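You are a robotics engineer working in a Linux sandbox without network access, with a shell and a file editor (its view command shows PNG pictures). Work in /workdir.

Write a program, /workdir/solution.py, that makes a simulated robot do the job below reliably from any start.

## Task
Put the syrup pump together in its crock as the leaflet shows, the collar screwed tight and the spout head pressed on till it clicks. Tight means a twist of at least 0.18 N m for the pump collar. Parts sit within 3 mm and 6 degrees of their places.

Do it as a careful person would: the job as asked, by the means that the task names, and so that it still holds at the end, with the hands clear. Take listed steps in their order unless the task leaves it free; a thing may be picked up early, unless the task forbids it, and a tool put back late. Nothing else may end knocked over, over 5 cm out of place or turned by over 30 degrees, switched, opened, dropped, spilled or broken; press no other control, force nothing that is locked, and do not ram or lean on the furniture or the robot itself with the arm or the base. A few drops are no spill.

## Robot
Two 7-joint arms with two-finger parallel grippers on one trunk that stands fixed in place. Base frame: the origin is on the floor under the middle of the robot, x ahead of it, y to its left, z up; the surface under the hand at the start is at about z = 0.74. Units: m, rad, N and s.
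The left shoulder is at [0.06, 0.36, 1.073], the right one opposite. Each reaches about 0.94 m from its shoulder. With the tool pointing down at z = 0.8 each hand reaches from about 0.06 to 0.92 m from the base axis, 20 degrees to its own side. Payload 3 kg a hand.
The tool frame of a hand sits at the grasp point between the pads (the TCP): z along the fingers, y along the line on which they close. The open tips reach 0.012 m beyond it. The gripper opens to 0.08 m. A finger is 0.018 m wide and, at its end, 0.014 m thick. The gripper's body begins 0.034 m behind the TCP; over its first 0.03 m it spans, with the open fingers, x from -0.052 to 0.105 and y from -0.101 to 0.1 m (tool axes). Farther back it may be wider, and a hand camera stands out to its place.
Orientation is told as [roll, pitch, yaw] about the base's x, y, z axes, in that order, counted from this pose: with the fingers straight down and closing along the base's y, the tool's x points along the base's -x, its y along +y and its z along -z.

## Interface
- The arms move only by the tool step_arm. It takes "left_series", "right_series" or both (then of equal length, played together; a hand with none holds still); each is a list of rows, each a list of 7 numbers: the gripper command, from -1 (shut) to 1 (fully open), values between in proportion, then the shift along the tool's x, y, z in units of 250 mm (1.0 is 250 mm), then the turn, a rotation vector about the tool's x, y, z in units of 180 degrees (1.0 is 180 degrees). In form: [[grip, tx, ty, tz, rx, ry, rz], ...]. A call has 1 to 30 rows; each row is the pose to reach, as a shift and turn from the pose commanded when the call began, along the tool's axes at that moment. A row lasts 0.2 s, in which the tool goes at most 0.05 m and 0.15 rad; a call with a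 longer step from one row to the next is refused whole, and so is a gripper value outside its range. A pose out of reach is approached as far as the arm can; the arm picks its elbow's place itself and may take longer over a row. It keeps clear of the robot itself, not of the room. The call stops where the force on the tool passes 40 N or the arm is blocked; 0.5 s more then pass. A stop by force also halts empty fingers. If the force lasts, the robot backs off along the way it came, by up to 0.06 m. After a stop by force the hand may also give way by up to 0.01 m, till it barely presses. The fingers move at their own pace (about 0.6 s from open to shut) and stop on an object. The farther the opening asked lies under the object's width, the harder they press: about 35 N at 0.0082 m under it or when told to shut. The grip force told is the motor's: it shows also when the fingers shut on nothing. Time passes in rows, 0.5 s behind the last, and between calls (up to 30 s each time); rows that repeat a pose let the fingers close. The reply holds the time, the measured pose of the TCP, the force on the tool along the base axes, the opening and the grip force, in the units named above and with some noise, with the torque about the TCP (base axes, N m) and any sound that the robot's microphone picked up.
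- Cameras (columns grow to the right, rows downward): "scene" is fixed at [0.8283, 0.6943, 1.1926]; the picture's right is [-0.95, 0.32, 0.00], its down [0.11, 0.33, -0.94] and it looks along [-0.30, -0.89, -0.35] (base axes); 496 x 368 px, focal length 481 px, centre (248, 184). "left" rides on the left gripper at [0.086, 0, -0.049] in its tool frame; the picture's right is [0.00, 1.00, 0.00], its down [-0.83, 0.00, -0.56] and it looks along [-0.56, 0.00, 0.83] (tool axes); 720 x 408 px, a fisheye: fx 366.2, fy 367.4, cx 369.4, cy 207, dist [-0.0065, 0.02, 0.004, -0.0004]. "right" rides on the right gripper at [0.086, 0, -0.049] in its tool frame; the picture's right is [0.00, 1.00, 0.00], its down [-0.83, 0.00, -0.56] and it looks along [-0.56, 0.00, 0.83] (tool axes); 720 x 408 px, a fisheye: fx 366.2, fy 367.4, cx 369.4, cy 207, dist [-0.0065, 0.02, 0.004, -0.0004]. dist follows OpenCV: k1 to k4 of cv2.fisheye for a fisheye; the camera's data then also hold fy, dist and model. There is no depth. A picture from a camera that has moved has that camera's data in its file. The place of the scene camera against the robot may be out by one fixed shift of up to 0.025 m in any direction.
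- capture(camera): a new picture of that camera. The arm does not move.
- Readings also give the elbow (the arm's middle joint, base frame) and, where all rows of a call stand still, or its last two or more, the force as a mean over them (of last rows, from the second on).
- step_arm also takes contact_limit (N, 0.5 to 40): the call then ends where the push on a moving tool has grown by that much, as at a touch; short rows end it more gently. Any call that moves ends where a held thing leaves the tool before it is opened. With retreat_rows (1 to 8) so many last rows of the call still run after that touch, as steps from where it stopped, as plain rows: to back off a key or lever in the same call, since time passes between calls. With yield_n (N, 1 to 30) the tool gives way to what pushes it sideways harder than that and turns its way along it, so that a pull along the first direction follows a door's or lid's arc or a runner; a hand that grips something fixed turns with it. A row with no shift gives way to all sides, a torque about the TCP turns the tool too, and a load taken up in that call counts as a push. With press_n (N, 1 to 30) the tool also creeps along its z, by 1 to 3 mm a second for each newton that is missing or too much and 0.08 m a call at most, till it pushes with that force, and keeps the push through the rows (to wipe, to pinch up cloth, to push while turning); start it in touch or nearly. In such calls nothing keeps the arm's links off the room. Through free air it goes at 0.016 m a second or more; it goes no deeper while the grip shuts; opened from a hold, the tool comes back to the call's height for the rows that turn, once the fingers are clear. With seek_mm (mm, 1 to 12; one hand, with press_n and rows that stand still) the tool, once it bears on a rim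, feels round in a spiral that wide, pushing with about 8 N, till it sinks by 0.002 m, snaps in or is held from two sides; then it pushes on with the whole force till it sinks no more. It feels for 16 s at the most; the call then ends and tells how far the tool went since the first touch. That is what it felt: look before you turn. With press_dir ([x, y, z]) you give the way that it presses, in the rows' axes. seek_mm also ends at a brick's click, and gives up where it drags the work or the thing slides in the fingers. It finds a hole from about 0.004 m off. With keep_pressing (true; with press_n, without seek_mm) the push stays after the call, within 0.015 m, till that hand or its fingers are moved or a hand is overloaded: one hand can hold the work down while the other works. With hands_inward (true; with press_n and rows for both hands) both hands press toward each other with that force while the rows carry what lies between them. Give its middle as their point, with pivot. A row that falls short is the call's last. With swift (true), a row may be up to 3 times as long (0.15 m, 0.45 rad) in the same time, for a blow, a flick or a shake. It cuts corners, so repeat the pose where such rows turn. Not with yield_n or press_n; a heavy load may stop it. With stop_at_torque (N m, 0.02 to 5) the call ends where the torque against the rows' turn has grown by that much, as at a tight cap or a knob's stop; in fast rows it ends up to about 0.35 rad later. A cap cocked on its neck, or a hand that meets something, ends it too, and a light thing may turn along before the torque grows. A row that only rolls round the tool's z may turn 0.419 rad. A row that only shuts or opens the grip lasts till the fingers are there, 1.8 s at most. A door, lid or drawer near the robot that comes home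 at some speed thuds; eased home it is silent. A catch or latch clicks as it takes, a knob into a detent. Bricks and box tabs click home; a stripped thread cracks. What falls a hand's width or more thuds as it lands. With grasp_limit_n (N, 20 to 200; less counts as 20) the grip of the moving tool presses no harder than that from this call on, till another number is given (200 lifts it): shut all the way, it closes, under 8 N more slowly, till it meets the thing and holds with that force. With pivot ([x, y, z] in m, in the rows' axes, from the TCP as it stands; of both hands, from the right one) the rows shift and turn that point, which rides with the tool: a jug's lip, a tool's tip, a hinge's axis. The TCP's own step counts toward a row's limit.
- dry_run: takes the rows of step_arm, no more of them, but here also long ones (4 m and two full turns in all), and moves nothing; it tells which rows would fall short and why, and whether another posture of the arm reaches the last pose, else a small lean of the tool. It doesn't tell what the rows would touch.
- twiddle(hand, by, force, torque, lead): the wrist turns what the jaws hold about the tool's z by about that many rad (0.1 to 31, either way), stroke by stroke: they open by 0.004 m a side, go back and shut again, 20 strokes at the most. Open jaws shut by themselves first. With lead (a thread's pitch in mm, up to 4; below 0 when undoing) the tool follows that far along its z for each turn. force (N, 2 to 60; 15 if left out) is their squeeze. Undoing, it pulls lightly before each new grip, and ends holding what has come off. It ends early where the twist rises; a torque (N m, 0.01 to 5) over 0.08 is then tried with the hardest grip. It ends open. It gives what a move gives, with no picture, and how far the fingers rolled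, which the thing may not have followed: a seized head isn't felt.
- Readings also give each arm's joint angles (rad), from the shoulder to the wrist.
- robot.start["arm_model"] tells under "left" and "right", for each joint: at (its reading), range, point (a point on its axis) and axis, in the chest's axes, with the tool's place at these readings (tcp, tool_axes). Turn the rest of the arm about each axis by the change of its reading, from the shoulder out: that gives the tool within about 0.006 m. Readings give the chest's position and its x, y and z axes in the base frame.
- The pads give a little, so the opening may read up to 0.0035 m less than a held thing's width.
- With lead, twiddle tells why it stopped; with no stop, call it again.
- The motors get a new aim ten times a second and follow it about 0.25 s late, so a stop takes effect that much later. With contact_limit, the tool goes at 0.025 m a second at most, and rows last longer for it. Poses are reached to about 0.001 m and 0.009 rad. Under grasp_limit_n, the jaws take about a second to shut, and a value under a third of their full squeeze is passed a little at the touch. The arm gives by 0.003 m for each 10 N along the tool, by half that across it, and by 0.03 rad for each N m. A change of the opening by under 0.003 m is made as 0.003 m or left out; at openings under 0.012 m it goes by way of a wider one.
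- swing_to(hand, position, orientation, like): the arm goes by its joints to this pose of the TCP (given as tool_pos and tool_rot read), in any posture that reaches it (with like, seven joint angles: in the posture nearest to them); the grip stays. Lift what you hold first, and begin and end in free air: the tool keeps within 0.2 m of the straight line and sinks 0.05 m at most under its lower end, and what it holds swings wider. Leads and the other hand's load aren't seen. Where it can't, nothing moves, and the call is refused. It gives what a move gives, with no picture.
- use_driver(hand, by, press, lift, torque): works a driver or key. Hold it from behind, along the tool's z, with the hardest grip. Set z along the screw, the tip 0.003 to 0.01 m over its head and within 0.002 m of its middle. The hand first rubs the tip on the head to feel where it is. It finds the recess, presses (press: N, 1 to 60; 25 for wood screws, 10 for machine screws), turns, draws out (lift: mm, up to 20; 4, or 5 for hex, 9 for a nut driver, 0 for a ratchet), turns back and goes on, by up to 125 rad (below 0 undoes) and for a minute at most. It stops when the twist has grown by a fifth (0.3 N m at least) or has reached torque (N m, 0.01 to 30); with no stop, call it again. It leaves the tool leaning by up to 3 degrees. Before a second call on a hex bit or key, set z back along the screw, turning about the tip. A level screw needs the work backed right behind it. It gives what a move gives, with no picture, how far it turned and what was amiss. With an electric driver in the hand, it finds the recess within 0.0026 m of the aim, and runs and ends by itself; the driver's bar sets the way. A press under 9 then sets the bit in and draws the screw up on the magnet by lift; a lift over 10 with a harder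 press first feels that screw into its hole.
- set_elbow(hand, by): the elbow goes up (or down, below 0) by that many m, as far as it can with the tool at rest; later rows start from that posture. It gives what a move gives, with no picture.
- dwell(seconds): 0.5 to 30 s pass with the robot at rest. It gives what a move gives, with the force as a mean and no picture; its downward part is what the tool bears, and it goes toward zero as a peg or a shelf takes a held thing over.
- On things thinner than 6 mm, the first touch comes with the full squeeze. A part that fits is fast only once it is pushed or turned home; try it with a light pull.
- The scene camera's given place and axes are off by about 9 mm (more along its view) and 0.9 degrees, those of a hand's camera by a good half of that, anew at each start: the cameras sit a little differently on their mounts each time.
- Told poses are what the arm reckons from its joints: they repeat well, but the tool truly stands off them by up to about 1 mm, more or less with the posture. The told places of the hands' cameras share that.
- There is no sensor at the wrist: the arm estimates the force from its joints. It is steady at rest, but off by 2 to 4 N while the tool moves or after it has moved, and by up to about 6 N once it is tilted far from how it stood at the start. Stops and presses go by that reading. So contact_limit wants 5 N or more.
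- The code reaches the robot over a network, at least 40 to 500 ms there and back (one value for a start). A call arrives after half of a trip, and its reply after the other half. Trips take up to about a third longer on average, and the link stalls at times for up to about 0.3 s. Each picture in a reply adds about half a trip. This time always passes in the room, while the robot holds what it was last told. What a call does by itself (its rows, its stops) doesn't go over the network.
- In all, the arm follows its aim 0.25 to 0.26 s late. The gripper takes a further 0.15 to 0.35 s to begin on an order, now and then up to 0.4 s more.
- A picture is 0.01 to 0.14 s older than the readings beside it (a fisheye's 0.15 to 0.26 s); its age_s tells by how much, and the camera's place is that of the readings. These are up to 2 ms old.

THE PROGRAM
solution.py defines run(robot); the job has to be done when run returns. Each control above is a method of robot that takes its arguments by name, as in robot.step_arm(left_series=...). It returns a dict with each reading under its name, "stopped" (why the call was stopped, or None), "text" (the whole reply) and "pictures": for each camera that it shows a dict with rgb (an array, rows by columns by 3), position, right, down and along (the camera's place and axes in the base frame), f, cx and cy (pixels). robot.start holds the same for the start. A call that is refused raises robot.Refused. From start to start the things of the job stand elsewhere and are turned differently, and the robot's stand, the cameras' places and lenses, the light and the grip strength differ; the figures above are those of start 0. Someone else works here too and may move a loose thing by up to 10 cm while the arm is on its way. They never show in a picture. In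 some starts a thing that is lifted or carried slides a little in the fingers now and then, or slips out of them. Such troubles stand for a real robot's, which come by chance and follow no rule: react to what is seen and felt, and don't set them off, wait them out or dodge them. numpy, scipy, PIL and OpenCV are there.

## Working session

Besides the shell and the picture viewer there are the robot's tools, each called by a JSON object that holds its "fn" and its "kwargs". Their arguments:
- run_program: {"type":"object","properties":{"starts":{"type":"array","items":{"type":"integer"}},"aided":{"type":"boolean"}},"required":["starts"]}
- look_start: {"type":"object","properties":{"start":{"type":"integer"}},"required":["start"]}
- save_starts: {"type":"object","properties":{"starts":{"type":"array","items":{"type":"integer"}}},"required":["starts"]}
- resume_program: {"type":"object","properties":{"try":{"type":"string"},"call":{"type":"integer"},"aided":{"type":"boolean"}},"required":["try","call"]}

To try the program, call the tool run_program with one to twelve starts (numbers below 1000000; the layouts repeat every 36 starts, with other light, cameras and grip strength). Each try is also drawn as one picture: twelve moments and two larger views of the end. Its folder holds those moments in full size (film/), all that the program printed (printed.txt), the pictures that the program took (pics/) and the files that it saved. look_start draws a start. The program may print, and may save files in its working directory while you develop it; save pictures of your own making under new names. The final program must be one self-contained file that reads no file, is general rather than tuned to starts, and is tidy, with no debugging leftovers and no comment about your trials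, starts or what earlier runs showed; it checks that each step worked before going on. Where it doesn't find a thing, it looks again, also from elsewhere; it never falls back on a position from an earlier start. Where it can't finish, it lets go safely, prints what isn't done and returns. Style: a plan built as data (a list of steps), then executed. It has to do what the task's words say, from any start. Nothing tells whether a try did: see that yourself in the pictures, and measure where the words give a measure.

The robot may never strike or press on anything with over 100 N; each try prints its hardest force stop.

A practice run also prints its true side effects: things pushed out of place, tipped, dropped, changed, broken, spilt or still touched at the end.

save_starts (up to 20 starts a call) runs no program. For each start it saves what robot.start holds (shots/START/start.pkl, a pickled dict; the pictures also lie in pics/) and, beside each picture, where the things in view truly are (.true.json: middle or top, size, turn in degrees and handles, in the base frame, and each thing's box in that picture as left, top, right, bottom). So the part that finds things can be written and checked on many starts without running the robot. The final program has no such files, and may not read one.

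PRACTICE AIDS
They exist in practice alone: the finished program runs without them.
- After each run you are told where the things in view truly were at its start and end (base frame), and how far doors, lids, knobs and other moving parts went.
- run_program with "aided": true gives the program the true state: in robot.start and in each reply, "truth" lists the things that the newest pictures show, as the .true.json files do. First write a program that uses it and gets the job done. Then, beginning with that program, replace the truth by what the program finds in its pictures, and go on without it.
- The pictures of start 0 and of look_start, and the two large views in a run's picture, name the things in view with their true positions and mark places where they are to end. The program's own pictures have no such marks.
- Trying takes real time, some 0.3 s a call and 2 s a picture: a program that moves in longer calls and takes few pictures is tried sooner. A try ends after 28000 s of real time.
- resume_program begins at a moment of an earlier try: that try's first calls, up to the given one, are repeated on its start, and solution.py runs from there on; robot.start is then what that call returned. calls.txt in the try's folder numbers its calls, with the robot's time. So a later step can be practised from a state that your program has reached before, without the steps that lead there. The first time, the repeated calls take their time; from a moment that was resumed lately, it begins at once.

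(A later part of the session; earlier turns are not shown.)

View /workdir/pics/a.png

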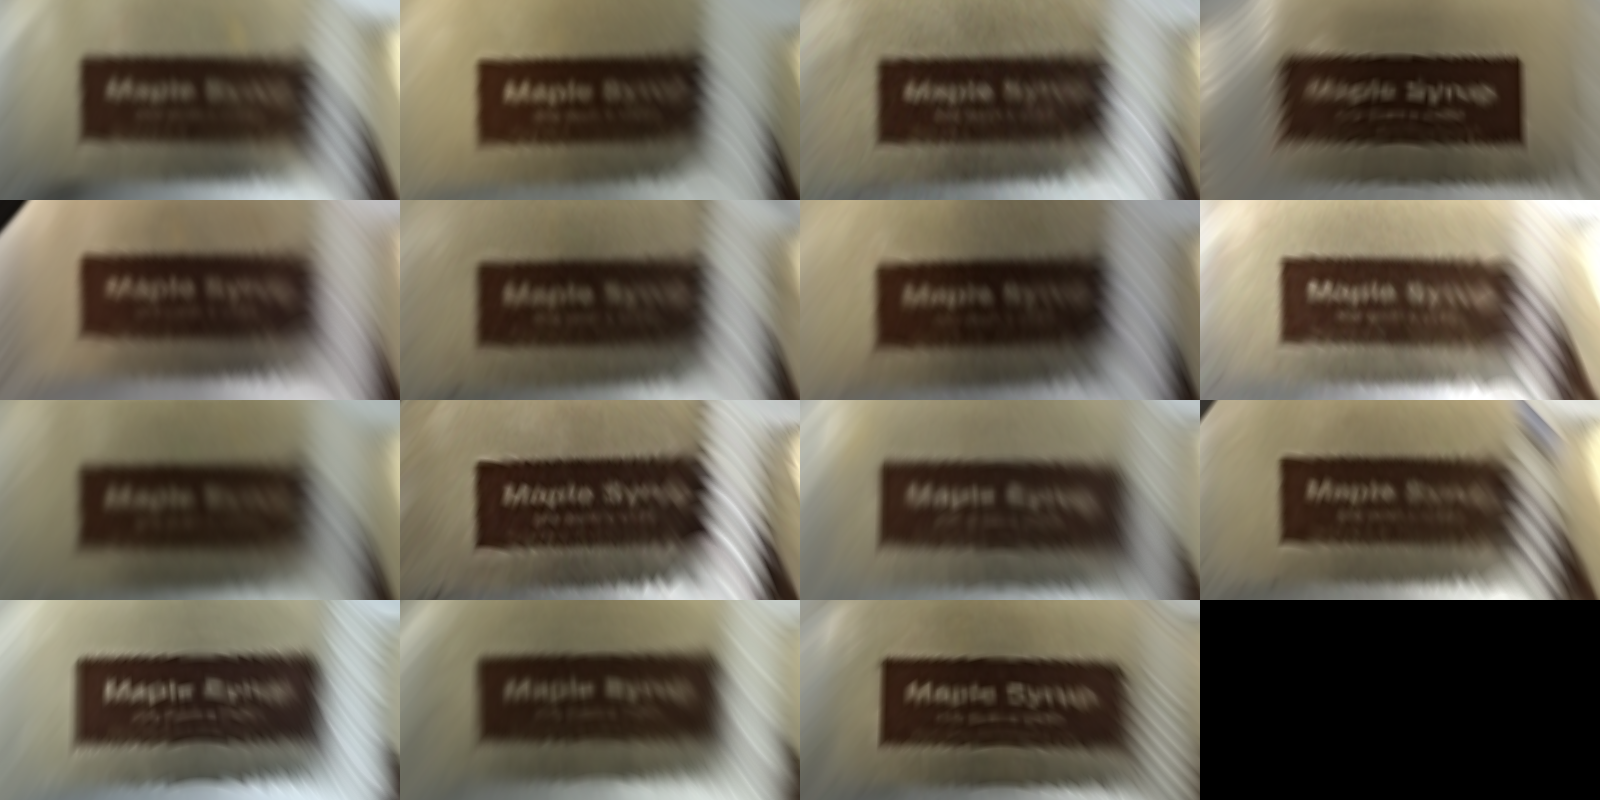

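```bash
cd /workdir; cat dev/take.py | cut -c1-240; for r in 018_start27 019_start27 021_start27 022_start0; do echo "#### $r"; sed -n '/^def run/,$p' runs/$r/solution.py | cut -c1-260; tail -n 40 runs/$r/printed.txt | cut -c1-200; done
```

```text
def take(A,name,z,width,force=200,pitches=(0,),sides=('left',),xy=None,yaws=None):
    P=np.array([*(A.T[name]['centre'][:2] if xy is None else xy),z])
    a,g=A.choose(name,P,width,pitches,sides=sides,yaws=yaws)
    a.jaws(width,1); A.over(a,shifted(g,[0,0,0.06]),1.0); A.cap(a,name[-4:]+'_0',name); a.go(shifted(g,[0,0,0.01]),step=0.02); a.bring(np.zeros(3),P)
    a.jaws(0,4,grasp_limit_n=force); A.say(a,'shut'); 
    a.go(shifted(a.aim,[0,0,0.02]),step=0.01); A.cap(a,name[-4:]+'_1',name)
    return a,g
#### 018_start27
def run(robot):
    A=Aid(robot)
    A.T.update({t['name']:t for t in TRUE if t['name'] in('spout head','portion ring')})
    w=A.arms['left']; a=A.arms['right']
    a.aim=a.pose(); a.grip=0.7
    a.jaws(0,4,grasp_limit_n=200); A.link.call('dwell',seconds=0.5); A.say(a,'grip')
    a.follow([a.aim]*10,press_n=25,keep_pressing=True); A.say(a,'press'); A.cap(a,'h','collar','crock','plunger')
    y=a.aim[5]
    for k in range(14):
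        st=a.follow([a.aim+[0,0,0,0,0,-0.012]]*3,press_n=25,keep_pressing=True); A.say(a,f'turn {a.pose()[5]:.3f} {st}')
        if k%2: A.cap(a,f'h{k}','collar','crock')
    a.jaws(0.07); A.say(a,'open'); A.cap(w,'w')
[325] grip p=[0.636, 0.0019, 0.898] F=[-0.7, -1.2, 0.1] Mz=-0.29 w=0.053 g=27.7
[328] press p=[0.6361, 0.002, 0.8976] F=[-10.2, -7.6, 24.8] Mz=-0.03 w=0.0532 g=28.1
   T h pump plunger [0.634, 0.002, 0.89] tilt 0 yaw -158.0 [0.85, 0.929]
   T h pump collar [0.635, 0.002, 0.879] tilt 0 yaw 131.0 [0.867, 0.891]
   T h syrup crock [0.635, 0.002, 0.809] tilt 0 yaw -146.0 [0.74, 0.878]
[329] turn 0.361 None p=[0.6362, 0.002, 0.8975] F=[-10.3, -7.3, 25.2] Mz=0.02 w=0.0532 g=28.3
[330] turn 0.347 None p=[0.6362, 0.0023, 0.8975] F=[-10.5, -5.3, 25.5] Mz=0.22 w=0.0532 g=28.3
   T h1 pump collar [0.635, 0.002, 0.879] tilt 0 yaw 131.0 [0.867, 0.891]
   T h1 syrup crock [0.635, 0.002, 0.809] tilt 0 yaw -146.0 [0.74, 0.878]
[332] turn 0.328 None p=[0.6368, 0.0028, 0.8975] F=[-5.5, 1.7, 20.0] Mz=-0.08 w=0.053 g=28.2
[333] turn 0.325 None p=[0.637, 0.0028, 0.8975] F=[-7.3, -4.4, 25.8] Mz=0.4 w=0.053 g=27.8
   T h3 pump collar [0.636, 0.002, 0.879] tilt 0 yaw 129.0 [0.867, 0.891]
   T h3 syrup crock [0.636, 0.002, 0.809] tilt 0 yaw -147.0 [0.74, 0.878]
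[334] turn 0.306 None p=[0.6375, 0.0033, 0.8977] F=[-6.4, -6.7, 23.7] Mz=0.26 w=0.053 g=27.9
[335] turn 0.297 None p=[0.6376, 0.0033, 0.8977] F=[-4.0, -3.9, 25.3] Mz=0.28 w=0.053 g=28.0
   T h5 pump collar [0.636, 0.003, 0.879] tilt 0 yaw 128.0 [0.867, 0.891]
   T h5 syrup crock [0.636, 0.003, 0.809] tilt 0 yaw -148.0 [0.74, 0.878]
[337] turn 0.286 None p=[0.6377, 0.0033, 0.8977] F=[-5.0, -4.6, 26.3] Mz=-0.16 w=0.053 g=27.9
[338] turn 0.278 None p=[0.6379, 0.0033, 0.8977] F=[-4.1, -3.4, 24.2] Mz=0.74 w=0.053 g=28.2
   T h7 pump collar [0.636, 0.003, 0.879] tilt 0 yaw 127.0 [0.867, 0.891]
   T h7 syrup crock [0.636, 0.003, 0.809] tilt 0 yaw -148.0 [0.74, 0.878]
[339] turn 0.267 None p=[0.6381, 0.0032, 0.8977] F=[-5.0, -4.5, 27.1] Mz=-0.17 w=0.053 g=28.3
[341] turn 0.258 None p=[0.6382, 0.0032, 0.8977] F=[-5.9, -3.1, 26.4] Mz=-0.03 w=0.0532 g=27.8
   T h9 pump collar [0.636, 0.003, 0.879] tilt 0 yaw 126.0 [0.867, 0.891]
   T h9 syrup crock [0.636, 0.003, 0.809] tilt 0 yaw -148.0 [0.74, 0.878]
[342] turn 0.243 None p=[0.6384, 0.0032, 0.8977] F=[-0.8, -2.3, 23.8] Mz=0.62 w=0.0532 g=28.4
[343] turn 0.234 None p=[0.6385, 0.0032, 0.8977] F=[-1.5, -1.2, 23.0] Mz=0.66 w=0.0532 g=28.1
   T h11 pump collar [0.637, 0.003, 0.879] tilt 0 yaw 125.0 [0.867, 0.891]
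   T h11 syrup crock [0.637, 0.003, 0.809] tilt 0 yaw -149.0 [0.74, 0.878]
[344] turn 0.220 None p=[0.6387, 0.0032, 0.8976] F=[-2.2, -5.5, 23.3] Mz=0.48 w=0.0533 g=27.6
[346] turn 0.206 None p=[0.6387, 0.0032, 0.8976] F=[-3.2, -3.1, 26.6] Mz=0.05 w=0.0533 g=27.5
   T h13 pump collar [0.637, 0.003, 0.879] tilt 0 yaw 124.0 [0.867, 0.891]
   T h13 syrup crock [0.637, 0.003, 0.809] tilt 0 yaw -149.0 [0.74, 0.878]
[347] open p=[0.6372, 0.0075, 0.8953] F=[-1.3, 0.4, 2.2] Mz=-0.2 w=0.0703 g=0.0 stops so far: 1, the hardest at 50 N stopped in row 2 (right hand): the force on the tool passed its limit at 50 N (the 
#### 019_start27
def run(robot):
    A=Aid(robot)
    w=A.arms['left']; a=A.arms['right']
    a.aim=a.pose(); a.grip=0.7
    def M(tag): 
        L=A.link.readings; print(tag,'yaw %.3f'%a.pose()[5],'F',L['right_wrist_force'],'M',L['right_moment'],L['stopped'],[l for l in L['text'].split('\n') if 'ound' in l or 'heard' in l])
    for tq in (0.05,0.1,0.2,0.3):
        y=a.aim.copy()
        a.go(y+[0,0,0,0,0,0.1],turn=0.02); M('back')
        a.go(y,turn=0.01,stop_at_torque=tq); M(f'fwd {tq}')
        a.go(y)
    a.jaws(0,4,grasp_limit_n=200); A.link.call('dwell',seconds=1); M('grip')
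    y=a.aim.copy()
    a.go(shifted(y,[0,0,0.006]),step=0.002); A.link.call('dwell',seconds=2); M('lift'); A.cap(a,'l','crock')
    a.go(y,step=0.002); A.link.call('dwell',seconds=2); M('down')
    a.follow([a.aim]*10,press_n=25); M('press')
    for k,tq in enumerate((0.3,0.45,0.6,0.8,1.0,1.3)):
        st=a.go(a.aim+[0,0,0,0,0,-0.3],turn=0.015,press_n=25,stop_at_torque=tq); M(f'turn {tq}')
        A.cap(a,f'h{k}','collar','crock')
    a.go(shifted(a.aim,[0,0,0.001])); a.jaws(0.07); A.say(a,'open'); A.cap(w,'w')
back yaw 0.464 F [-1.3, -0.1, -0.6] M [0.15, 0.22, -0.07] None []
fwd 0.05 yaw 0.445 F [-0.3, -0.5, -1.0] M [0.04, 0.26, -0.21] stopped in row 3 (right hand): the torque grew by the amount asked; the commanded pose is now the measured one []
back yaw 0.462 F [-0.5, 0.3, 1.0] M [-0.04, 0.14, -0.08] None []
fwd 0.1 yaw 0.362 F [-1.3, -0.5, -0.3] M [0.06, 0.2, -0.17] None []
back yaw 0.461 F [-0.8, -0.1, 0.1] M [0.18, 0.17, -0.27] None []
fwd 0.2 yaw 0.405 F [-0.6, -0.5, -0.2] M [0.05, 0.24, -0.03] stopped in row 6 (right hand): the torque grew by the amount asked; the commanded pose is now the measured one []
back yaw 0.463 F [-0.9, 0.3, 0.0] M [-0.03, 0.26, -0.15] None []
fwd 0.3 yaw 0.365 F [-0.8, 0.0, 1.7] M [0.17, 0.1, -0.21] None []
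grip yaw 0.360 F [-0.3, -2.9, 1.8] M [-0.21, 0.01, -0.06] None []
lift yaw 0.358 F [-1.1, -0.7, -13.6] M [0.38, 0.15, -0.36] None []
   T l syrup crock [0.635, 0.002, 0.81] tilt 0 yaw -146.0 [0.741, 0.88]
down yaw 0.360 F [0.6, 0.8, 1.1] M [0.04, 0.03, -0.24] None []
press yaw 0.361 F [-10.4, -4.7, 24.0] M [-0.05, 0.22, -0.04] None []
turn 0.3 yaw 0.353 F [-5.6, -1.7, 0.1] M [0.21, 0.35, -0.13] stopped in row 3 (right hand): the torque grew by the amount asked; the commanded pose is now the measured one []
   T h0 pump collar [0.636, 0.003, 0.879] tilt 0 yaw 131.0 [0.867, 0.891]
   T h0 syrup crock [0.636, 0.003, 0.809] tilt 0 yaw -145.0 [0.74, 0.878]
turn 0.45 yaw 0.131 F [-2.6, -1.0, 1.0] M [-0.17, 0.26, -0.06] stopped in row 16 (right hand): the torque grew by the amount asked; the commanded pose is now the measured one []
   T h1 pump collar [0.64, 0.007, 0.879] tilt 0 yaw 118.0 [0.867, 0.891]
   T h1 syrup crock [0.64, 0.007, 0.809] tilt 0 yaw -157.0 [0.74, 0.878]
turn 0.6 yaw -0.002 F [-3.8, -1.5, 1.2] M [0.5, -0.03, -0.23] stopped in row 12 (right hand): the torque grew by the amount asked; the commanded pose is now the measured one []
   T h2 pump collar [0.642, 0.011, 0.879] tilt 0 yaw 111.0 [0.867, 0.891]
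   T h2 syrup crock [0.642, 0.011, 0.809] tilt 0 yaw -163.0 [0.74, 0.878]
turn 0.8 yaw -0.194 F [-1.5, -0.1, 1.5] M [0.31, 0.24, -0.04] stopped in row 16 (right hand): the torque grew by the amount asked; the commanded pose is now the measured one []
   T h3 pump collar [0.644, 0.014, 0.879] tilt 0 yaw 101.0 [0.867, 0.891]
   T h3 syrup crock [0.644, 0.014, 0.809] tilt 0 yaw -172.0 [0.74, 0.878]
turn 1.0 yaw -0.442 F [1.3, 0.7, 0.6] M [-0.14, 0.44, -0.1] stopped in row 19 (right hand): the torque grew by the amount asked; the commanded pose is now the measured one []
   T h4 pump collar [0.644, 0.016, 0.879] tilt 0 yaw 97.0 [0.867, 0.891]
   T h4 syrup crock [0.644, 0.016, 0.809] tilt 0 yaw -175.0 [0.74, 0.878]
turn 1.3 yaw -0.719 F [-3.4, -9.5, 22.7] M [0.21, 0.06, 0.61] None []
   T h5 pump collar [0.644, 0.018, 0.879] tilt 0 yaw 93.0 [0.867, 0.891]
   T h5 syrup crock [0.644, 0.018, 0.809] tilt 0 yaw -178.0 [0.74, 0.878]
[386] open p=[0.6524, 0.0107, 0.8977] F=[-0.8, 0.0, 0.7] Mz=-0.19 w=0.0703 g=0.1
#### 021_start27
def run(robot):
    A=Aid(robot)
    A.T.update({t['name']:t for t in TRUE if t['name'] in('spout head','syrup crock')})
    w=A.arms['left']; a=A.arms['right']
    a.aim=a.pose(); a.grip=0.7
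    C=np.array([0.6345,0.0018,0.929])
    t=A.T['spout head']; d=np.radians(t['yaw']-90); H=np.array(t['centre'])-0.028*np.array([np.cos(d),np.sin(d),0])
    a,g=take(A,'spout head',0.7625,0.06,sides=('right',),xy=H[:2],yaws=[d+np.pi])
    yaw=np.radians(-146-90+180)
    A.over(a,pose_of(C+[0,0,0.05],0,yaw),1.02); a.bring(np.array([0,0,0.0225]),C+[0,0,0.008]); A.cap(a,'r2','spout','plunger'); A.cap(w,'w0')
    a.go(shifted(a.aim,[0,0,-0.04]),step=0.002,contact_limit=6); A.say(a,'in'); A.cap(a,'r3','spout','plunger'); A.cap(w,'w1')
    for k,f in enumerate((10,15,20,25,30)):
        a.follow([a.aim]*10,press_n=f); A.say(a,f'press {f}'); A.cap(w,f'w2{k}','spout','plunger')
        if 'click' in A.link.readings['text']: print(A.link.readings['text'][-300:], [k for k in A.link.readings if not k.startswith(('left','right'))]); break
    a.go(shifted(a.aim,[0,0,0.001])); a.jaws(0.06); a.go(shifted(a.aim,[0,0,0.08])); A.cap(a,'r4','spout','plunger','crock'); A.cap(w,'w3')
choose spout head right [ 0.4504 -0.1302  0.7625  0.      0.      0.4363] clear 0.0565
   T head_0 spout head [0.425, -0.142, 0.755] tilt 0 yaw -65.0 [0.74, 0.771]
[385] shut p=[0.4506, -0.1307, 0.7633] F=[-0.7, -1.6, -0.1] Mz=-0.27 w=0.0342 g=28.4
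   T head_1 spout head [0.425, -0.142, 0.775] tilt 1 yaw -65.0 [0.759, 0.791]
   T r2 pump plunger [0.634, 0.002, 0.89] tilt 0 yaw -158.0 [0.85, 0.929]
   T r2 spout head [0.619, 0.025, 0.952] tilt 1 yaw -147.0 [0.936, 0.968]
[396] in p=[0.635, 0.0029, 0.9487] F=[-1.2, 0.3, -0.9] Mz=-0.28 w=0.0342 g=27.2 stopped in row 9 (right hand): the force on the tool changed by as much as was asked; the commanded pose now lies on the
   T r3 pump plunger [0.635, 0.002, 0.89] tilt 1 yaw -158.0 [0.85, 0.93]
   T r3 spout head [0.62, 0.026, 0.941] tilt 1 yaw -147.0 [0.925, 0.957]
[399] press 10 p=[0.6351, 0.0027, 0.9461] F=[-1.3, 0.0, 8.6] Mz=-0.2 w=0.0343 g=28.9
   T w20 pump plunger [0.635, 0.002, 0.89] tilt 0 yaw -158.0 [0.85, 0.93]
   T w20 spout head [0.62, 0.026, 0.938] tilt 1 yaw -147.0 [0.922, 0.954]
[402] press 15 p=[0.6356, 0.0032, 0.9451] F=[-2.0, -0.9, 16.2] Mz=-0.16 w=0.0343 g=27.5
   T w21 pump plunger [0.635, 0.002, 0.89] tilt 1 yaw -158.0 [0.85, 0.93]
   T w21 spout head [0.62, 0.026, 0.937] tilt 1 yaw -147.0 [0.921, 0.953]
[405] press 20 p=[0.636, 0.003, 0.9445] F=[-3.6, -2.3, 20.1] Mz=-0.13 w=0.0343 g=27.5
   T w22 pump plunger [0.635, 0.002, 0.89] tilt 1 yaw -158.0 [0.85, 0.93]
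   T w22 spout head [0.621, 0.026, 0.937] tilt 1 yaw -147.0 [0.921, 0.953]
[408] press 25 p=[0.6358, 0.003, 0.9401] F=[-5.3, -4.0, 25.7] Mz=-0.06 w=0.0343 g=27.4 heard: snap
   T w23 pump plunger [0.635, 0.002, 0.89] tilt 1 yaw -158.0 [0.85, 0.93]
   T w23 spout head [0.621, 0.026, 0.932] tilt 1 yaw -147.0 [0.916, 0.948]
[411] press 30 p=[0.6359, 0.003, 0.94] F=[-6.4, -5.1, 29.5] Mz=-0.05 w=0.0343 g=27.8
   T w24 pump plunger [0.636, 0.002, 0.89] tilt 1 yaw -158.0 [0.85, 0.93]
   T w24 spout head [0.621, 0.026, 0.932] tilt 1 yaw -147.0 [0.916, 0.948]
   T r4 pump plunger [0.635, 0.001, 0.89] tilt 0 yaw -158.0 [0.85, 0.929]
   T r4 spout head [0.62, 0.025, 0.932] tilt 0 yaw -147.0 [0.917, 0.948]
   T r4 syrup crock [0.635, 0.001, 0.809] tilt 0 yaw -146.0 [0.74, 0.878]
#### 022_start0
def run(robot):
    A=Aid(robot); out=[]
    def shot(a,tag):
        h=a.side; r=A.link.call('capture',camera=h); p=r['pictures'][h]; L=A.link.readings; A.note(r)
        out.append(dict(tag=tag,pic=p,hand=h,pose=a.pose(),w=L.get(h+'_opening'),q=L.get(h+'_joint angles')))
    l,r=A.arms['left'],A.arms['right']
    print('start',l.aim,r.aim)
    rows=[(0.36,0.40),(0.56,0.5),(0.71,0.1)]
    A.park(r)
    for a,ys in((l,(0.07,0.28,0.5)),(r,(-0.35,-0.14))):
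        for k,y in enumerate(ys):
            for x,p in rows[::1 if k%2==0 else -1]:
                g=pose_of([x,y,1.08],p); st=a.go(g,step=0.048,turn=0.14)
                if st or np.abs(a.pose()-g).max()>0.012: print('off',a.side,g,a.pose(),st)
                shot(a,'survey')
        A.park(a)
    C=np.array(A.T['syrup crock']['centre'])+[0.003,-0.002,0]
    for a in(l,r):
        y0=nominal_yaw(a.shoulder,C)+(-0.5 if a.side=='left' else 0.5)
        for k,z in enumerate((1.05,0.93)):
            for d in (-1.9,0,1.9)[::1 if k%2==0 else -1]:
                g=pose_of([C[0],C[1],z],0,y0+d); st=a.go(g,step=0.048,turn=0.14)
                if st or np.abs(a.pose()-g).max()>0.012: print('off',a.side,g,a.pose(),st)
                shot(a,'calib')
        A.park(a)
    pickle.dump(dict(views=out,T=A.T),open('data.pkl','wb'))
start [ 0.5122  0.1317  1.1261  0.     -0.002   0.002 ] [ 0.4672 -0.2898  1.1185  0.      0.      0.    ]
```

```bash
cd /workdir; for r in 011_start0 012_start0 013_start27 014_start27 016_start27 017_start27; do echo "#### $r"; sed -n '/^def run/,$p' runs/$r/solution.py | cut -c1-260; grep -v '^   T' runs/$r/printed.txt | tail -n 22 | cut -c1-230; done
```

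```text
#### 011_start0
def run(robot):
    b=Bot(robot); h='left'
    R=rpy2R([0,0,0.96])
    S=np.array([0.497,0.010,0.746])
    b.jaw(h,0.06,1)
    b.move(h,[*S[:2],0.80],R)
    b.move(h,[*S[:2],0.7535],R); b.say(h,'down')
    for i,w in enumerate((0.039,0.034,0.028)):
        b.jaw(h,w); b.say(h,f'jaw {w}'); b.cap(h,f'a{i}',['neck'])
    b.rel(h,[0,0,0.02],step=0.01); b.say(h,'lift'); b.cap(h,f'a4',['neck'])
    robot.dwell(seconds=3); b.cap(h,f'a5',['neck'])
    for i,w in enumerate((0.022,0.016)):
        b.jaw(h,w); b.say(h,f'jaw {w}'); b.cap(h,f'b{i}',['neck'])
        robot.dwell(seconds=4); b.cap(h,f'b{i}b',['neck'])
[13.2] down p=[0.4964, 0.0101, 0.7534] r=[0.0, -0.003, 0.958] F=[2.3, 1.7, -0.4] M=[-0.28, 0.16, 0.19] w=0.0605 g=0.0
[15.0] jaw 0.039 p=[0.4965, 0.0102, 0.7533] r=[0.0, -0.003, 0.958] F=[2.0, 1.3, 0.1] M=[-0.27, 0.11, 0.19] w=0.0387 g=1.3
   truth a0 neck seal [0.496, 0.011, 0.743] tilt 0 yaw 57.0 [0.74, 0.746] [0.041, 0.041, 0.006]
[16.7] jaw 0.034 p=[0.4966, 0.0101, 0.7535] r=[0.0, -0.003, 0.958] F=[2.4, 1.6, -0.6] M=[-0.27, 0.14, 0.18] w=0.0341 g=1.1
   truth a1 neck seal [0.496, 0.01, 0.743] tilt 0 yaw 58.0 [0.74, 0.746] [0.041, 0.041, 0.006]
[18.6] jaw 0.028 p=[0.4966, 0.0101, 0.7535] r=[0.0, -0.003, 0.958] F=[2.2, 1.7, -0.5] M=[-0.29, 0.12, 0.18] w=0.0283 g=2.3
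   truth a2 neck seal [0.496, 0.01, 0.743] tilt 0 yaw 58.0 [0.74, 0.746] [0.041, 0.041, 0.006]
[19.9] lift p=[0.4964, 0.0105, 0.7731] r=[0.0, -0.003, 0.958] F=[2.3, 1.2, 0.6] M=[-0.16, 0.14, 0.02] w=0.0281 g=0.9
   truth a4 neck seal [0.496, 0.011, 0.76] tilt 0 yaw 58.0 [0.757, 0.763] [0.041, 0.041, 0.006]
   truth a5 neck seal [0.498, 0.012, 0.743] tilt 0 yaw 77.0 [0.74, 0.746] [0.041, 0.041, 0.006]
[25.4] jaw 0.022 p=[0.4964, 0.0103, 0.7732] r=[0.0, -0.003, 0.958] F=[2.8, 1.3, 0.4] M=[-0.19, 0.19, 0.05] w=0.0218 g=0.1
   truth b0 neck seal [0.498, 0.012, 0.743] tilt 0 yaw 77.0 [0.74, 0.746] [0.041, 0.041, 0.006]
   truth b0b neck seal [0.498, 0.012, 0.743] tilt 0 yaw 77.0 [0.74, 0.746] [0.041, 0.041, 0.006]
[32.0] jaw 0.016 p=[0.4964, 0.0103, 0.7733] r=[0.0, -0.003, 0.958] F=[2.8, 1.0, 0.5] M=[-0.17, 0.19, 0.05] w=0.0159 g=0.0
   truth b1 neck seal [0.498, 0.012, 0.743] tilt 0 yaw 77.0 [0.74, 0.746] [0.041, 0.041, 0.006]
   truth b1b neck seal [0.498, 0.012, 0.743] tilt 0 yaw 77.0 [0.74, 0.746] [0.041, 0.041, 0.006]
#### 012_start0
def run(robot):
    b=Bot(robot); h='left'
    R=rpy2R([0,0,0.96])
    S=np.array([0.497,0.010,0.746])
    b.jaw(h,0.06,1)
    b.move(h,[*S[:2],0.80],R)
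    b.move(h,[*S[:2],0.7535],R); b.say(h,'down')
    for i,w in enumerate((0.024,0.020,0.016,0.0)):
        b.jaw(h,w); b.say(h,f'jaw {w}'); b.cap(h,f'a{i}')
    b.rel(h,[0,0,0.02],step=0.01); b.say(h,'lift'); b.cap(h,f'a4',['neck'])
    robot.dwell(seconds=6); b.cap(h,f'a5',['neck'])
    b.move(h,[*S[:2],0.7535],R); b.jaw(h,0.06); b.move(h,[*S[:2],0.78],R); b.cap(h,f'a6',['neck'])
    t=[t for t in robot.capture(camera=h)['truth'] if t['name']=='neck seal'][0]
    P=np.array(t['centre'])+R[:,1]*0.0185
    b.jaw(h,0.016); b.move(h,[*P[:2],0.77],R); b.move(h,[*P[:2],0.7535],R);  b.cap(h,f'b0',['neck'])
    b.jaw(h,0,5); b.say(h,'wall'); b.cap(h,f'b1',['neck'])
    b.rel(h,[0,0,0.02],step=0.01); b.say(h,'lift'); b.cap(h,f'b2',['neck'])
    robot.dwell(seconds=6); b.cap(h,f'b3',['neck'])
[13.2] down p=[0.4964, 0.0101, 0.7534] r=[0.0, -0.003, 0.958] F=[2.3, 1.7, -0.4] M=[-0.28, 0.16, 0.19] w=0.0605 g=0.0
[15.0] jaw 0.024 p=[0.4965, 0.0102, 0.7534] r=[0.0, -0.003, 0.958] F=[2.0, 1.4, 0.1] M=[-0.28, 0.12, 0.19] w=0.0226 g=2.4
[16.9] jaw 0.02 p=[0.4965, 0.0102, 0.7534] r=[0.0, -0.003, 0.958] F=[1.8, 1.4, 0.3] M=[-0.27, 0.11, 0.19] w=0.0207 g=3.8
[18.6] jaw 0.016 p=[0.4965, 0.0102, 0.7534] r=[0.0, -0.003, 0.958] F=[2.0, 1.5, 0.2] M=[-0.28, 0.11, 0.2] w=0.0187 g=10.9
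[20.5] jaw 0.0 p=[0.4965, 0.0102, 0.7534] r=[0.0, -0.003, 0.958] F=[2.0, 1.4, 0.4] M=[-0.27, 0.11, 0.19] w=0.0174 g=28.3
[21.8] lift p=[0.4963, 0.0103, 0.773] r=[0.0, -0.003, 0.958] F=[0.8, 1.2, -0.2] M=[-0.24, 0.01, -0.05] w=0.0174 g=28.3
   truth a4 neck seal [0.496, 0.011, 0.763] tilt 0 yaw 58.0 [0.76, 0.766] [0.041, 0.041, 0.006]
   truth a5 neck seal [0.496, 0.011, 0.764] tilt 0 yaw 58.0 [0.761, 0.767] [0.041, 0.041, 0.006]
   truth a6 neck seal [0.496, 0.01, 0.743] tilt 0 yaw 58.0 [0.74, 0.746] [0.041, 0.041, 0.006]
   truth b0 neck seal [0.496, 0.01, 0.743] tilt 0 yaw 58.0 [0.74, 0.746] [0.041, 0.041, 0.006]
[38.2] wall p=[0.4808, 0.0205, 0.7536] r=[-0.002, -0.003, 0.958] F=[2.6, 1.1, 1.1] M=[-0.06, 0.14, 0.14] w=0.0046 g=34.9
   truth b1 neck seal [0.494, 0.01, 0.743] tilt 0 yaw 58.0 [0.74, 0.746] [0.041, 0.041, 0.006]
[39.5] lift p=[0.4801, 0.0207, 0.7734] r=[0.0, -0.003, 0.958] F=[1.5, 1.6, 0.8] M=[-0.17, 0.02, -0.05] w=0.0046 g=35.0
   truth b2 neck seal [0.493, 0.01, 0.763] tilt 0 yaw 58.0 [0.76, 0.766] [0.041, 0.041, 0.006]
   truth b3 neck seal [0.493, 0.01, 0.763] tilt 0 yaw 58.0 [0.76, 0.766] [0.041, 0.041, 0.006]
#### 013_start27
def run(robot):
    A=Aid(robot)
    for a in A.arms.values(): A.cap(a,'s'+a.side)
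    C=np.array([*A.T['syrup crock']['centre'][:2],0.878]); S=np.array([*A.T['neck seal']['centre'][:2],0.7695])
    a,g=A.choose('neck seal',S,0.056); A.park(A.other(a))
    a.jaws(0.056,1); A.over(a,shifted(g,[0,0,0.03])); a.go(g,step=0.015); a.bring(np.zeros(3),S)
    a.jaws(0,4,grasp_limit_n=20); A.say(a,'shut')
    top=shifted(a.aim,[0,0,0.012])
    for i in range(4):
        st=a.go(top,step=0.002); A.say(a,'lift'); A.cap(a,f'lift{i}','neck','rest')
        if not st: break
    p=g.copy(); p[:3]=C+[0,0,0.025]; p[5]=nominal_yaw(a.shoulder,C); A.over(a,p,0.95); a.bring(np.zeros(3),p[:3]); A.cap(a,'over','neck')
    a.bring(np.zeros(3),C+[0,0,0.016]); a.go(shifted(a.aim,[0,0,-0.008]),step=0.002,contact_limit=6); A.say(a,'touch'); A.cap(a,'touch','neck')
    a.go(shifted(a.aim,[0,0,0.0015])); a.jaws(0.05); A.say(a,'open'); a.go(shifted(a.aim,[0,0,0.02])); A.cap(a,'done','neck')
    print('crock',C)
choose neck seal left [ 0.676   0.215   0.7695  0.      0.     -0.2312] clear 0.0025
[11] shut p=[0.6762, 0.2151, 0.7697] F=[0.9, -1.4, -0.1] Mz=-0.04 w=0.0395 g=16.8
[13] lift p=[0.6762, 0.2152, 0.7763] F=[0.7, -1.3, -1.2] Mz=-0.17 w=0.0241 g=0.7 stopped in row 5 (left hand): the held thing left the tool; the commanded pose is now the measured one
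[14] lift p=[0.6762, 0.2152, 0.7808] F=[1.3, -2.4, -2.0] Mz=-0.18 w=0.0179 g=18.4
[24] touch p=[0.6369, 0.0005, 0.8909] F=[1.8, -2.5, -2.1] Mz=0.13 w=0.0179 g=18.1 stopped in row 5 (left hand): the force on the tool changed by as much as was asked; the commanded pose now lies on the row's line, as far along as 
[27] open p=[0.6369, 0.0005, 0.891] F=[0.4, -1.7, -0.2] Mz=0.11 w=0.0499 g=0.2
crock [0.636 0.    0.878]
#### 014_start27
def run(robot):
    A=Aid(robot)
    a=A.arms['left']; a.grip=0.25; a.go(shifted(a.aim,[0,0,0.15])); A.cap(a,'x')
    A.T.update({t['name']:t for t in TRUE})
    C=np.array([0.636,0,0.878]); w=A.arms['right']
    A.watch(w,C+[0,0,0.03],0.26,np.pi/2,0.15); A.cap(w,'w0','neck')
    yaw=nominal_yaw(a.shoulder,C)
    a,g=take(A,'pump barrel',0.8555,0.07)
    A.over(a,pose_of(C+[0,0,0.13],0,yaw),1.02); a.bring(np.array([0,0,0.11]),C+[0,0,0.012]); A.cap(a,'b2','barrel')
    a.go(shifted(a.aim,[0,0,-0.06]),step=0.005,contact_limit=6); A.say(a,'in'); A.cap(a,'b3','barrel')
    a.bring(np.array([0,0,0.03]),a.locate([0,0,0.03])*[0,0,1]+C*[1,1,0])
    a.go(shifted(a.aim,[0,0,-0.06]),step=0.005,contact_limit=6); A.say(a,'in'); A.cap(a,'b4','barrel')
    a.jaws(0.065); a.go(shifted(a.aim,[0,0,0.03])); A.cap(a,'b5','barrel','neck'); A.cap(w,'w1')
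    a,g=take(A,'valve ball',0.7535,0.04)
    A.over(a,pose_of(C+[0,0,0.025],0,yaw),1.0); a.bring(np.zeros(3),C+[0,0,0.021]); a.jaws(0.03); A.say(a,'ball'); A.cap(a,'c2','ball')
    a,g=take(A,'pump spring',0.79,0.05,pitches=(0,-0.1,-0.2))
    A.over(a,pose_of(C+[0,0,0.07],g[4],yaw),1.0); a.bring(axes_of(g).T@[0,0,-0.05],C+[0,0,0.012]); A.cap(a,'d2','spring')
    a.go(shifted(a.aim,[0,0,-0.04]),step=0.005,contact_limit=6); A.say(a,'in'); a.jaws(0.04);A.say(a,'spring'); A.cap(a,'d3','spring','ball')
    a,g=take(A,'pump plunger',0.806,0.04)
    A.over(a,pose_of(C+[0,0,0.085],0,yaw),1.0); a.bring(np.array([0,0,0.066]),C+[0,0,0.012]); A.cap(a,'e2','plunger')
    a.go(shifted(a.aim,[0,0,-0.03]),step=0.003,contact_limit=6); A.say(a,'in'); A.cap(a,'e3','plunger','spring')
    for i in range(4):
        a.go(shifted(a.aim,[0,0,-0.006]),step=0.003,contact_limit=8); A.say(a,'in')
    A.cap(a,'e4','plunger','spring')
    a.jaws(0.04); a.go(shifted(a.aim,[0,0,0.05])); A.cap(a,'e5','plunger','spring','ball'); A.cap(w,'w2')
choose pump barrel left [ 0.73    0.154   0.8555  0.      0.     -0.2983] clear 0.0407
[46] shut p=[0.7302, 0.1544, 0.8556] F=[-1.1, -1.2, -0.2] Mz=0.14 w=0.0445 g=27.9
[55] in p=[0.636, 0.0002, 0.9399] F=[0.0, -2.1, 0.3] Mz=0.26 w=0.0445 g=28.3
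[59] in p=[0.6367, 0.0001, 0.8904] F=[0.2, -1.7, 0.3] Mz=0.17 w=0.0445 g=28.6 stopped in row 13 (left hand): the force on the tool changed by as much as was asked; the commanded pose now lies on the row's line, as far along as t
choose valve ball left [ 0.502   0.066   0.7535  0.      0.     -0.587 ] clear 0.0391
[71] shut p=[0.5021, 0.0663, 0.7542] F=[0.3, -2.4, 0.0] Mz=-0.06 w=0.0146 g=27.9
[80] ball p=[0.6358, 0.0001, 0.8996] F=[0.2, -1.8, -0.9] Mz=0.03 w=0.0296 g=0.1
choose pump spring left [0.845  0.256  0.79   0.     0.     1.0683] clear 0.022
[92] shut p=[0.8455, 0.2559, 0.7906] F=[-0.4, -0.9, 0.1] Mz=0.23 w=0.0232 g=28.5
[103] in p=[0.636, -0.0001, 0.9001] F=[0.0, -1.7, 0.9] Mz=0.23 w=0.0232 g=28.5
[104] spring p=[0.636, 0.0, 0.9001] F=[-0.1, -1.7, 1.0] Mz=0.24 w=0.0401 g=0.1
choose pump plunger left [ 0.783   0.223   0.806   0.      0.     -0.3873] clear 0.022
[114] shut p=[0.7832, 0.2228, 0.8064] F=[0.9, -1.8, 0.3] Mz=0.2 w=0.011 g=28.9
[124] in p=[0.6363, -0.0003, 0.9249] F=[1.6, -1.9, 0.7] Mz=0.18 w=0.011 g=28.1
[125] in p=[0.6368, -0.0004, 0.92] F=[0.8, -2.1, -0.3] Mz=0.21 w=0.011 g=27.6
[126] in p=[0.6371, -0.0009, 0.9167] F=[-0.5, -0.7, 5.7] Mz=0.29 w=0.011 g=27.9
[128] in p=[0.6372, -0.0012, 0.9168] F=[-0.3, -0.6, 0.6] Mz=0.23 w=0.011 g=27.5 stopped in row 3 (left hand): the force on the tool changed by as much as was asked; the commanded pose now lies on the row's line, as far along as th
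[129] in p=[0.6371, -0.0006, 0.9167] F=[1.2, -1.4, 0.3] Mz=0.19 w=0.011 g=27.9 stopped in row 3 (left hand): the force on the tool changed by as much as was asked; the commanded pose now lies on the row's line, as far along as th
#### 016_start27
def run(robot):
    A=Aid(robot)
    A.T.update({t['name']:t for t in TRUE if t['name'] in('syrup crock','spout head','portion ring')})
    w=A.arms['left']; a=A.arms['right']
    C=np.array([0.636,0,0.878])
    for i in range(4):
        r=A.link.call('twiddle',hand='right',by=3.0,force=30,torque=0.25,lead=3); A.say(a,'tw'); A.cap(a,f'g{i}','collar','crock','plunger')
        if r['fingers rolled']<2.9: print([l for l in r['text'].split('\n') if not l.startswith(('left','right'))],r['stopped']); break
    A.cap(w,'w1')
    a.aim=a.pose(); a.grip=0.8
    for i in range(2):
        a.jaws(0,4,grasp_limit_n=200); A.link.call('dwell',seconds=0.5); A.say(a,'grip')
        for k in range(5):
            st=a.go(a.aim+[0,0,0,0,0,-0.015]); A.link.call('dwell',seconds=0.5); A.say(a,f'turn {a.pose()[5]:.3f} {a.aim[5]:.3f}')
        A.cap(a,f'h{i}','collar','crock'); a.jaws(0.07); A.say(a,'open')
        break
[297] tw p=[0.6368, -0.0002, 0.8981] F=[-1.0, -0.7, -1.0] Mz=-0.28 w=0.0689 g=0.1 fingers rolled: 3.002 strokes: 3
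[321] tw p=[0.6358, 0.0021, 0.8982] F=[-1.0, -0.7, 0.0] Mz=-0.21 w=0.0683 g=0.0 fingers rolled: 0.925 strokes: 3 stopped: the twist at the wrist rose to the torque asked for
['clock: 320.7', 'chest position: [0.0, -0.0, 1.0732]', 'chest axes: [[1.0, 0.0, 0.0], [0.0, 1.0, 0.0], [0.0, 0.0, 1.0]]', 'fingers rolled: 0.925', 'strokes: 3', 'stopped: the twist at the wrist rose to the torque asked for'] the 
[324] grip p=[0.6359, 0.0018, 0.8982] F=[-0.9, -1.2, 0.3] Mz=-0.16 w=0.053 g=28.1
[326] turn 0.347 0.345 p=[0.6363, 0.0016, 0.8981] F=[1.1, 2.2, 1.1] Mz=-0.26 w=0.053 g=27.5
[328] turn 0.333 0.330 p=[0.6361, 0.0017, 0.8981] F=[-1.7, -2.2, 1.8] Mz=0.0 w=0.053 g=28.2
[330] turn 0.316 0.315 p=[0.6364, 0.0015, 0.8979] F=[1.7, -2.4, 0.4] Mz=-0.23 w=0.053 g=27.8
[332] turn 0.302 0.300 p=[0.6361, 0.001, 0.8978] F=[-0.3, -2.9, 0.5] Mz=-0.13 w=0.053 g=27.3
[334] turn 0.288 0.285 p=[0.636, 0.0014, 0.898] F=[-0.7, -3.7, 0.6] Mz=0.03 w=0.053 g=27.8
[335] open p=[0.6356, 0.0023, 0.8979] F=[-0.6, -0.8, -0.1] Mz=-0.19 w=0.0701 g=0.1
#### 017_start27
def run(robot):
    A=Aid(robot)
    A.T.update({t['name']:t for t in TRUE if t['name'] in('spout head','portion ring')})
    w=A.arms['left']; a=A.arms['right']
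    a.aim=a.pose(); a.grip=0.7
    a.jaws(0,4,grasp_limit_n=200); A.link.call('dwell',seconds=0.5); A.say(a,'grip')
    a.follow([a.aim]*10,press_n=15); A.say(a,'press'); A.cap(a,'h','collar','crock','plunger')
    for k in range(6):
        st=a.go(a.aim+[0,0,0,0,0,-0.1],turn=0.01,press_n=15,stop_at_torque=0.45); A.say(a,f'turn {a.pose()[5]:.3f} {st}')
        A.cap(a,f'h{k}','collar','crock','plunger')
        if st: break
    a.jaws(0.07); A.say(a,'open'); A.cap(w,'w')
[325] grip p=[0.636, 0.0019, 0.898] F=[-0.6, -1.0, 0.1] Mz=-0.09 w=0.053 g=27.6
[328] press p=[0.636, 0.0019, 0.8979] F=[-7.2, -5.8, 16.0] Mz=-0.1 w=0.053 g=28.3
[330] turn 0.328 stopped in row 7 (right hand): the torque grew by the amount asked; the commanded pose is now the measured one p=[0.6363, 0.0023, 0.8976] F=[0.2, 0.3, -0.3] Mz=-0.47 w=0.0533 g=28.4 stopped in row 7 (right hand): 
[332] open p=[0.6363, 0.0022, 0.8975] F=[-0.4, -1.0, -0.4] Mz=-0.29 w=0.0703 g=0.1
```

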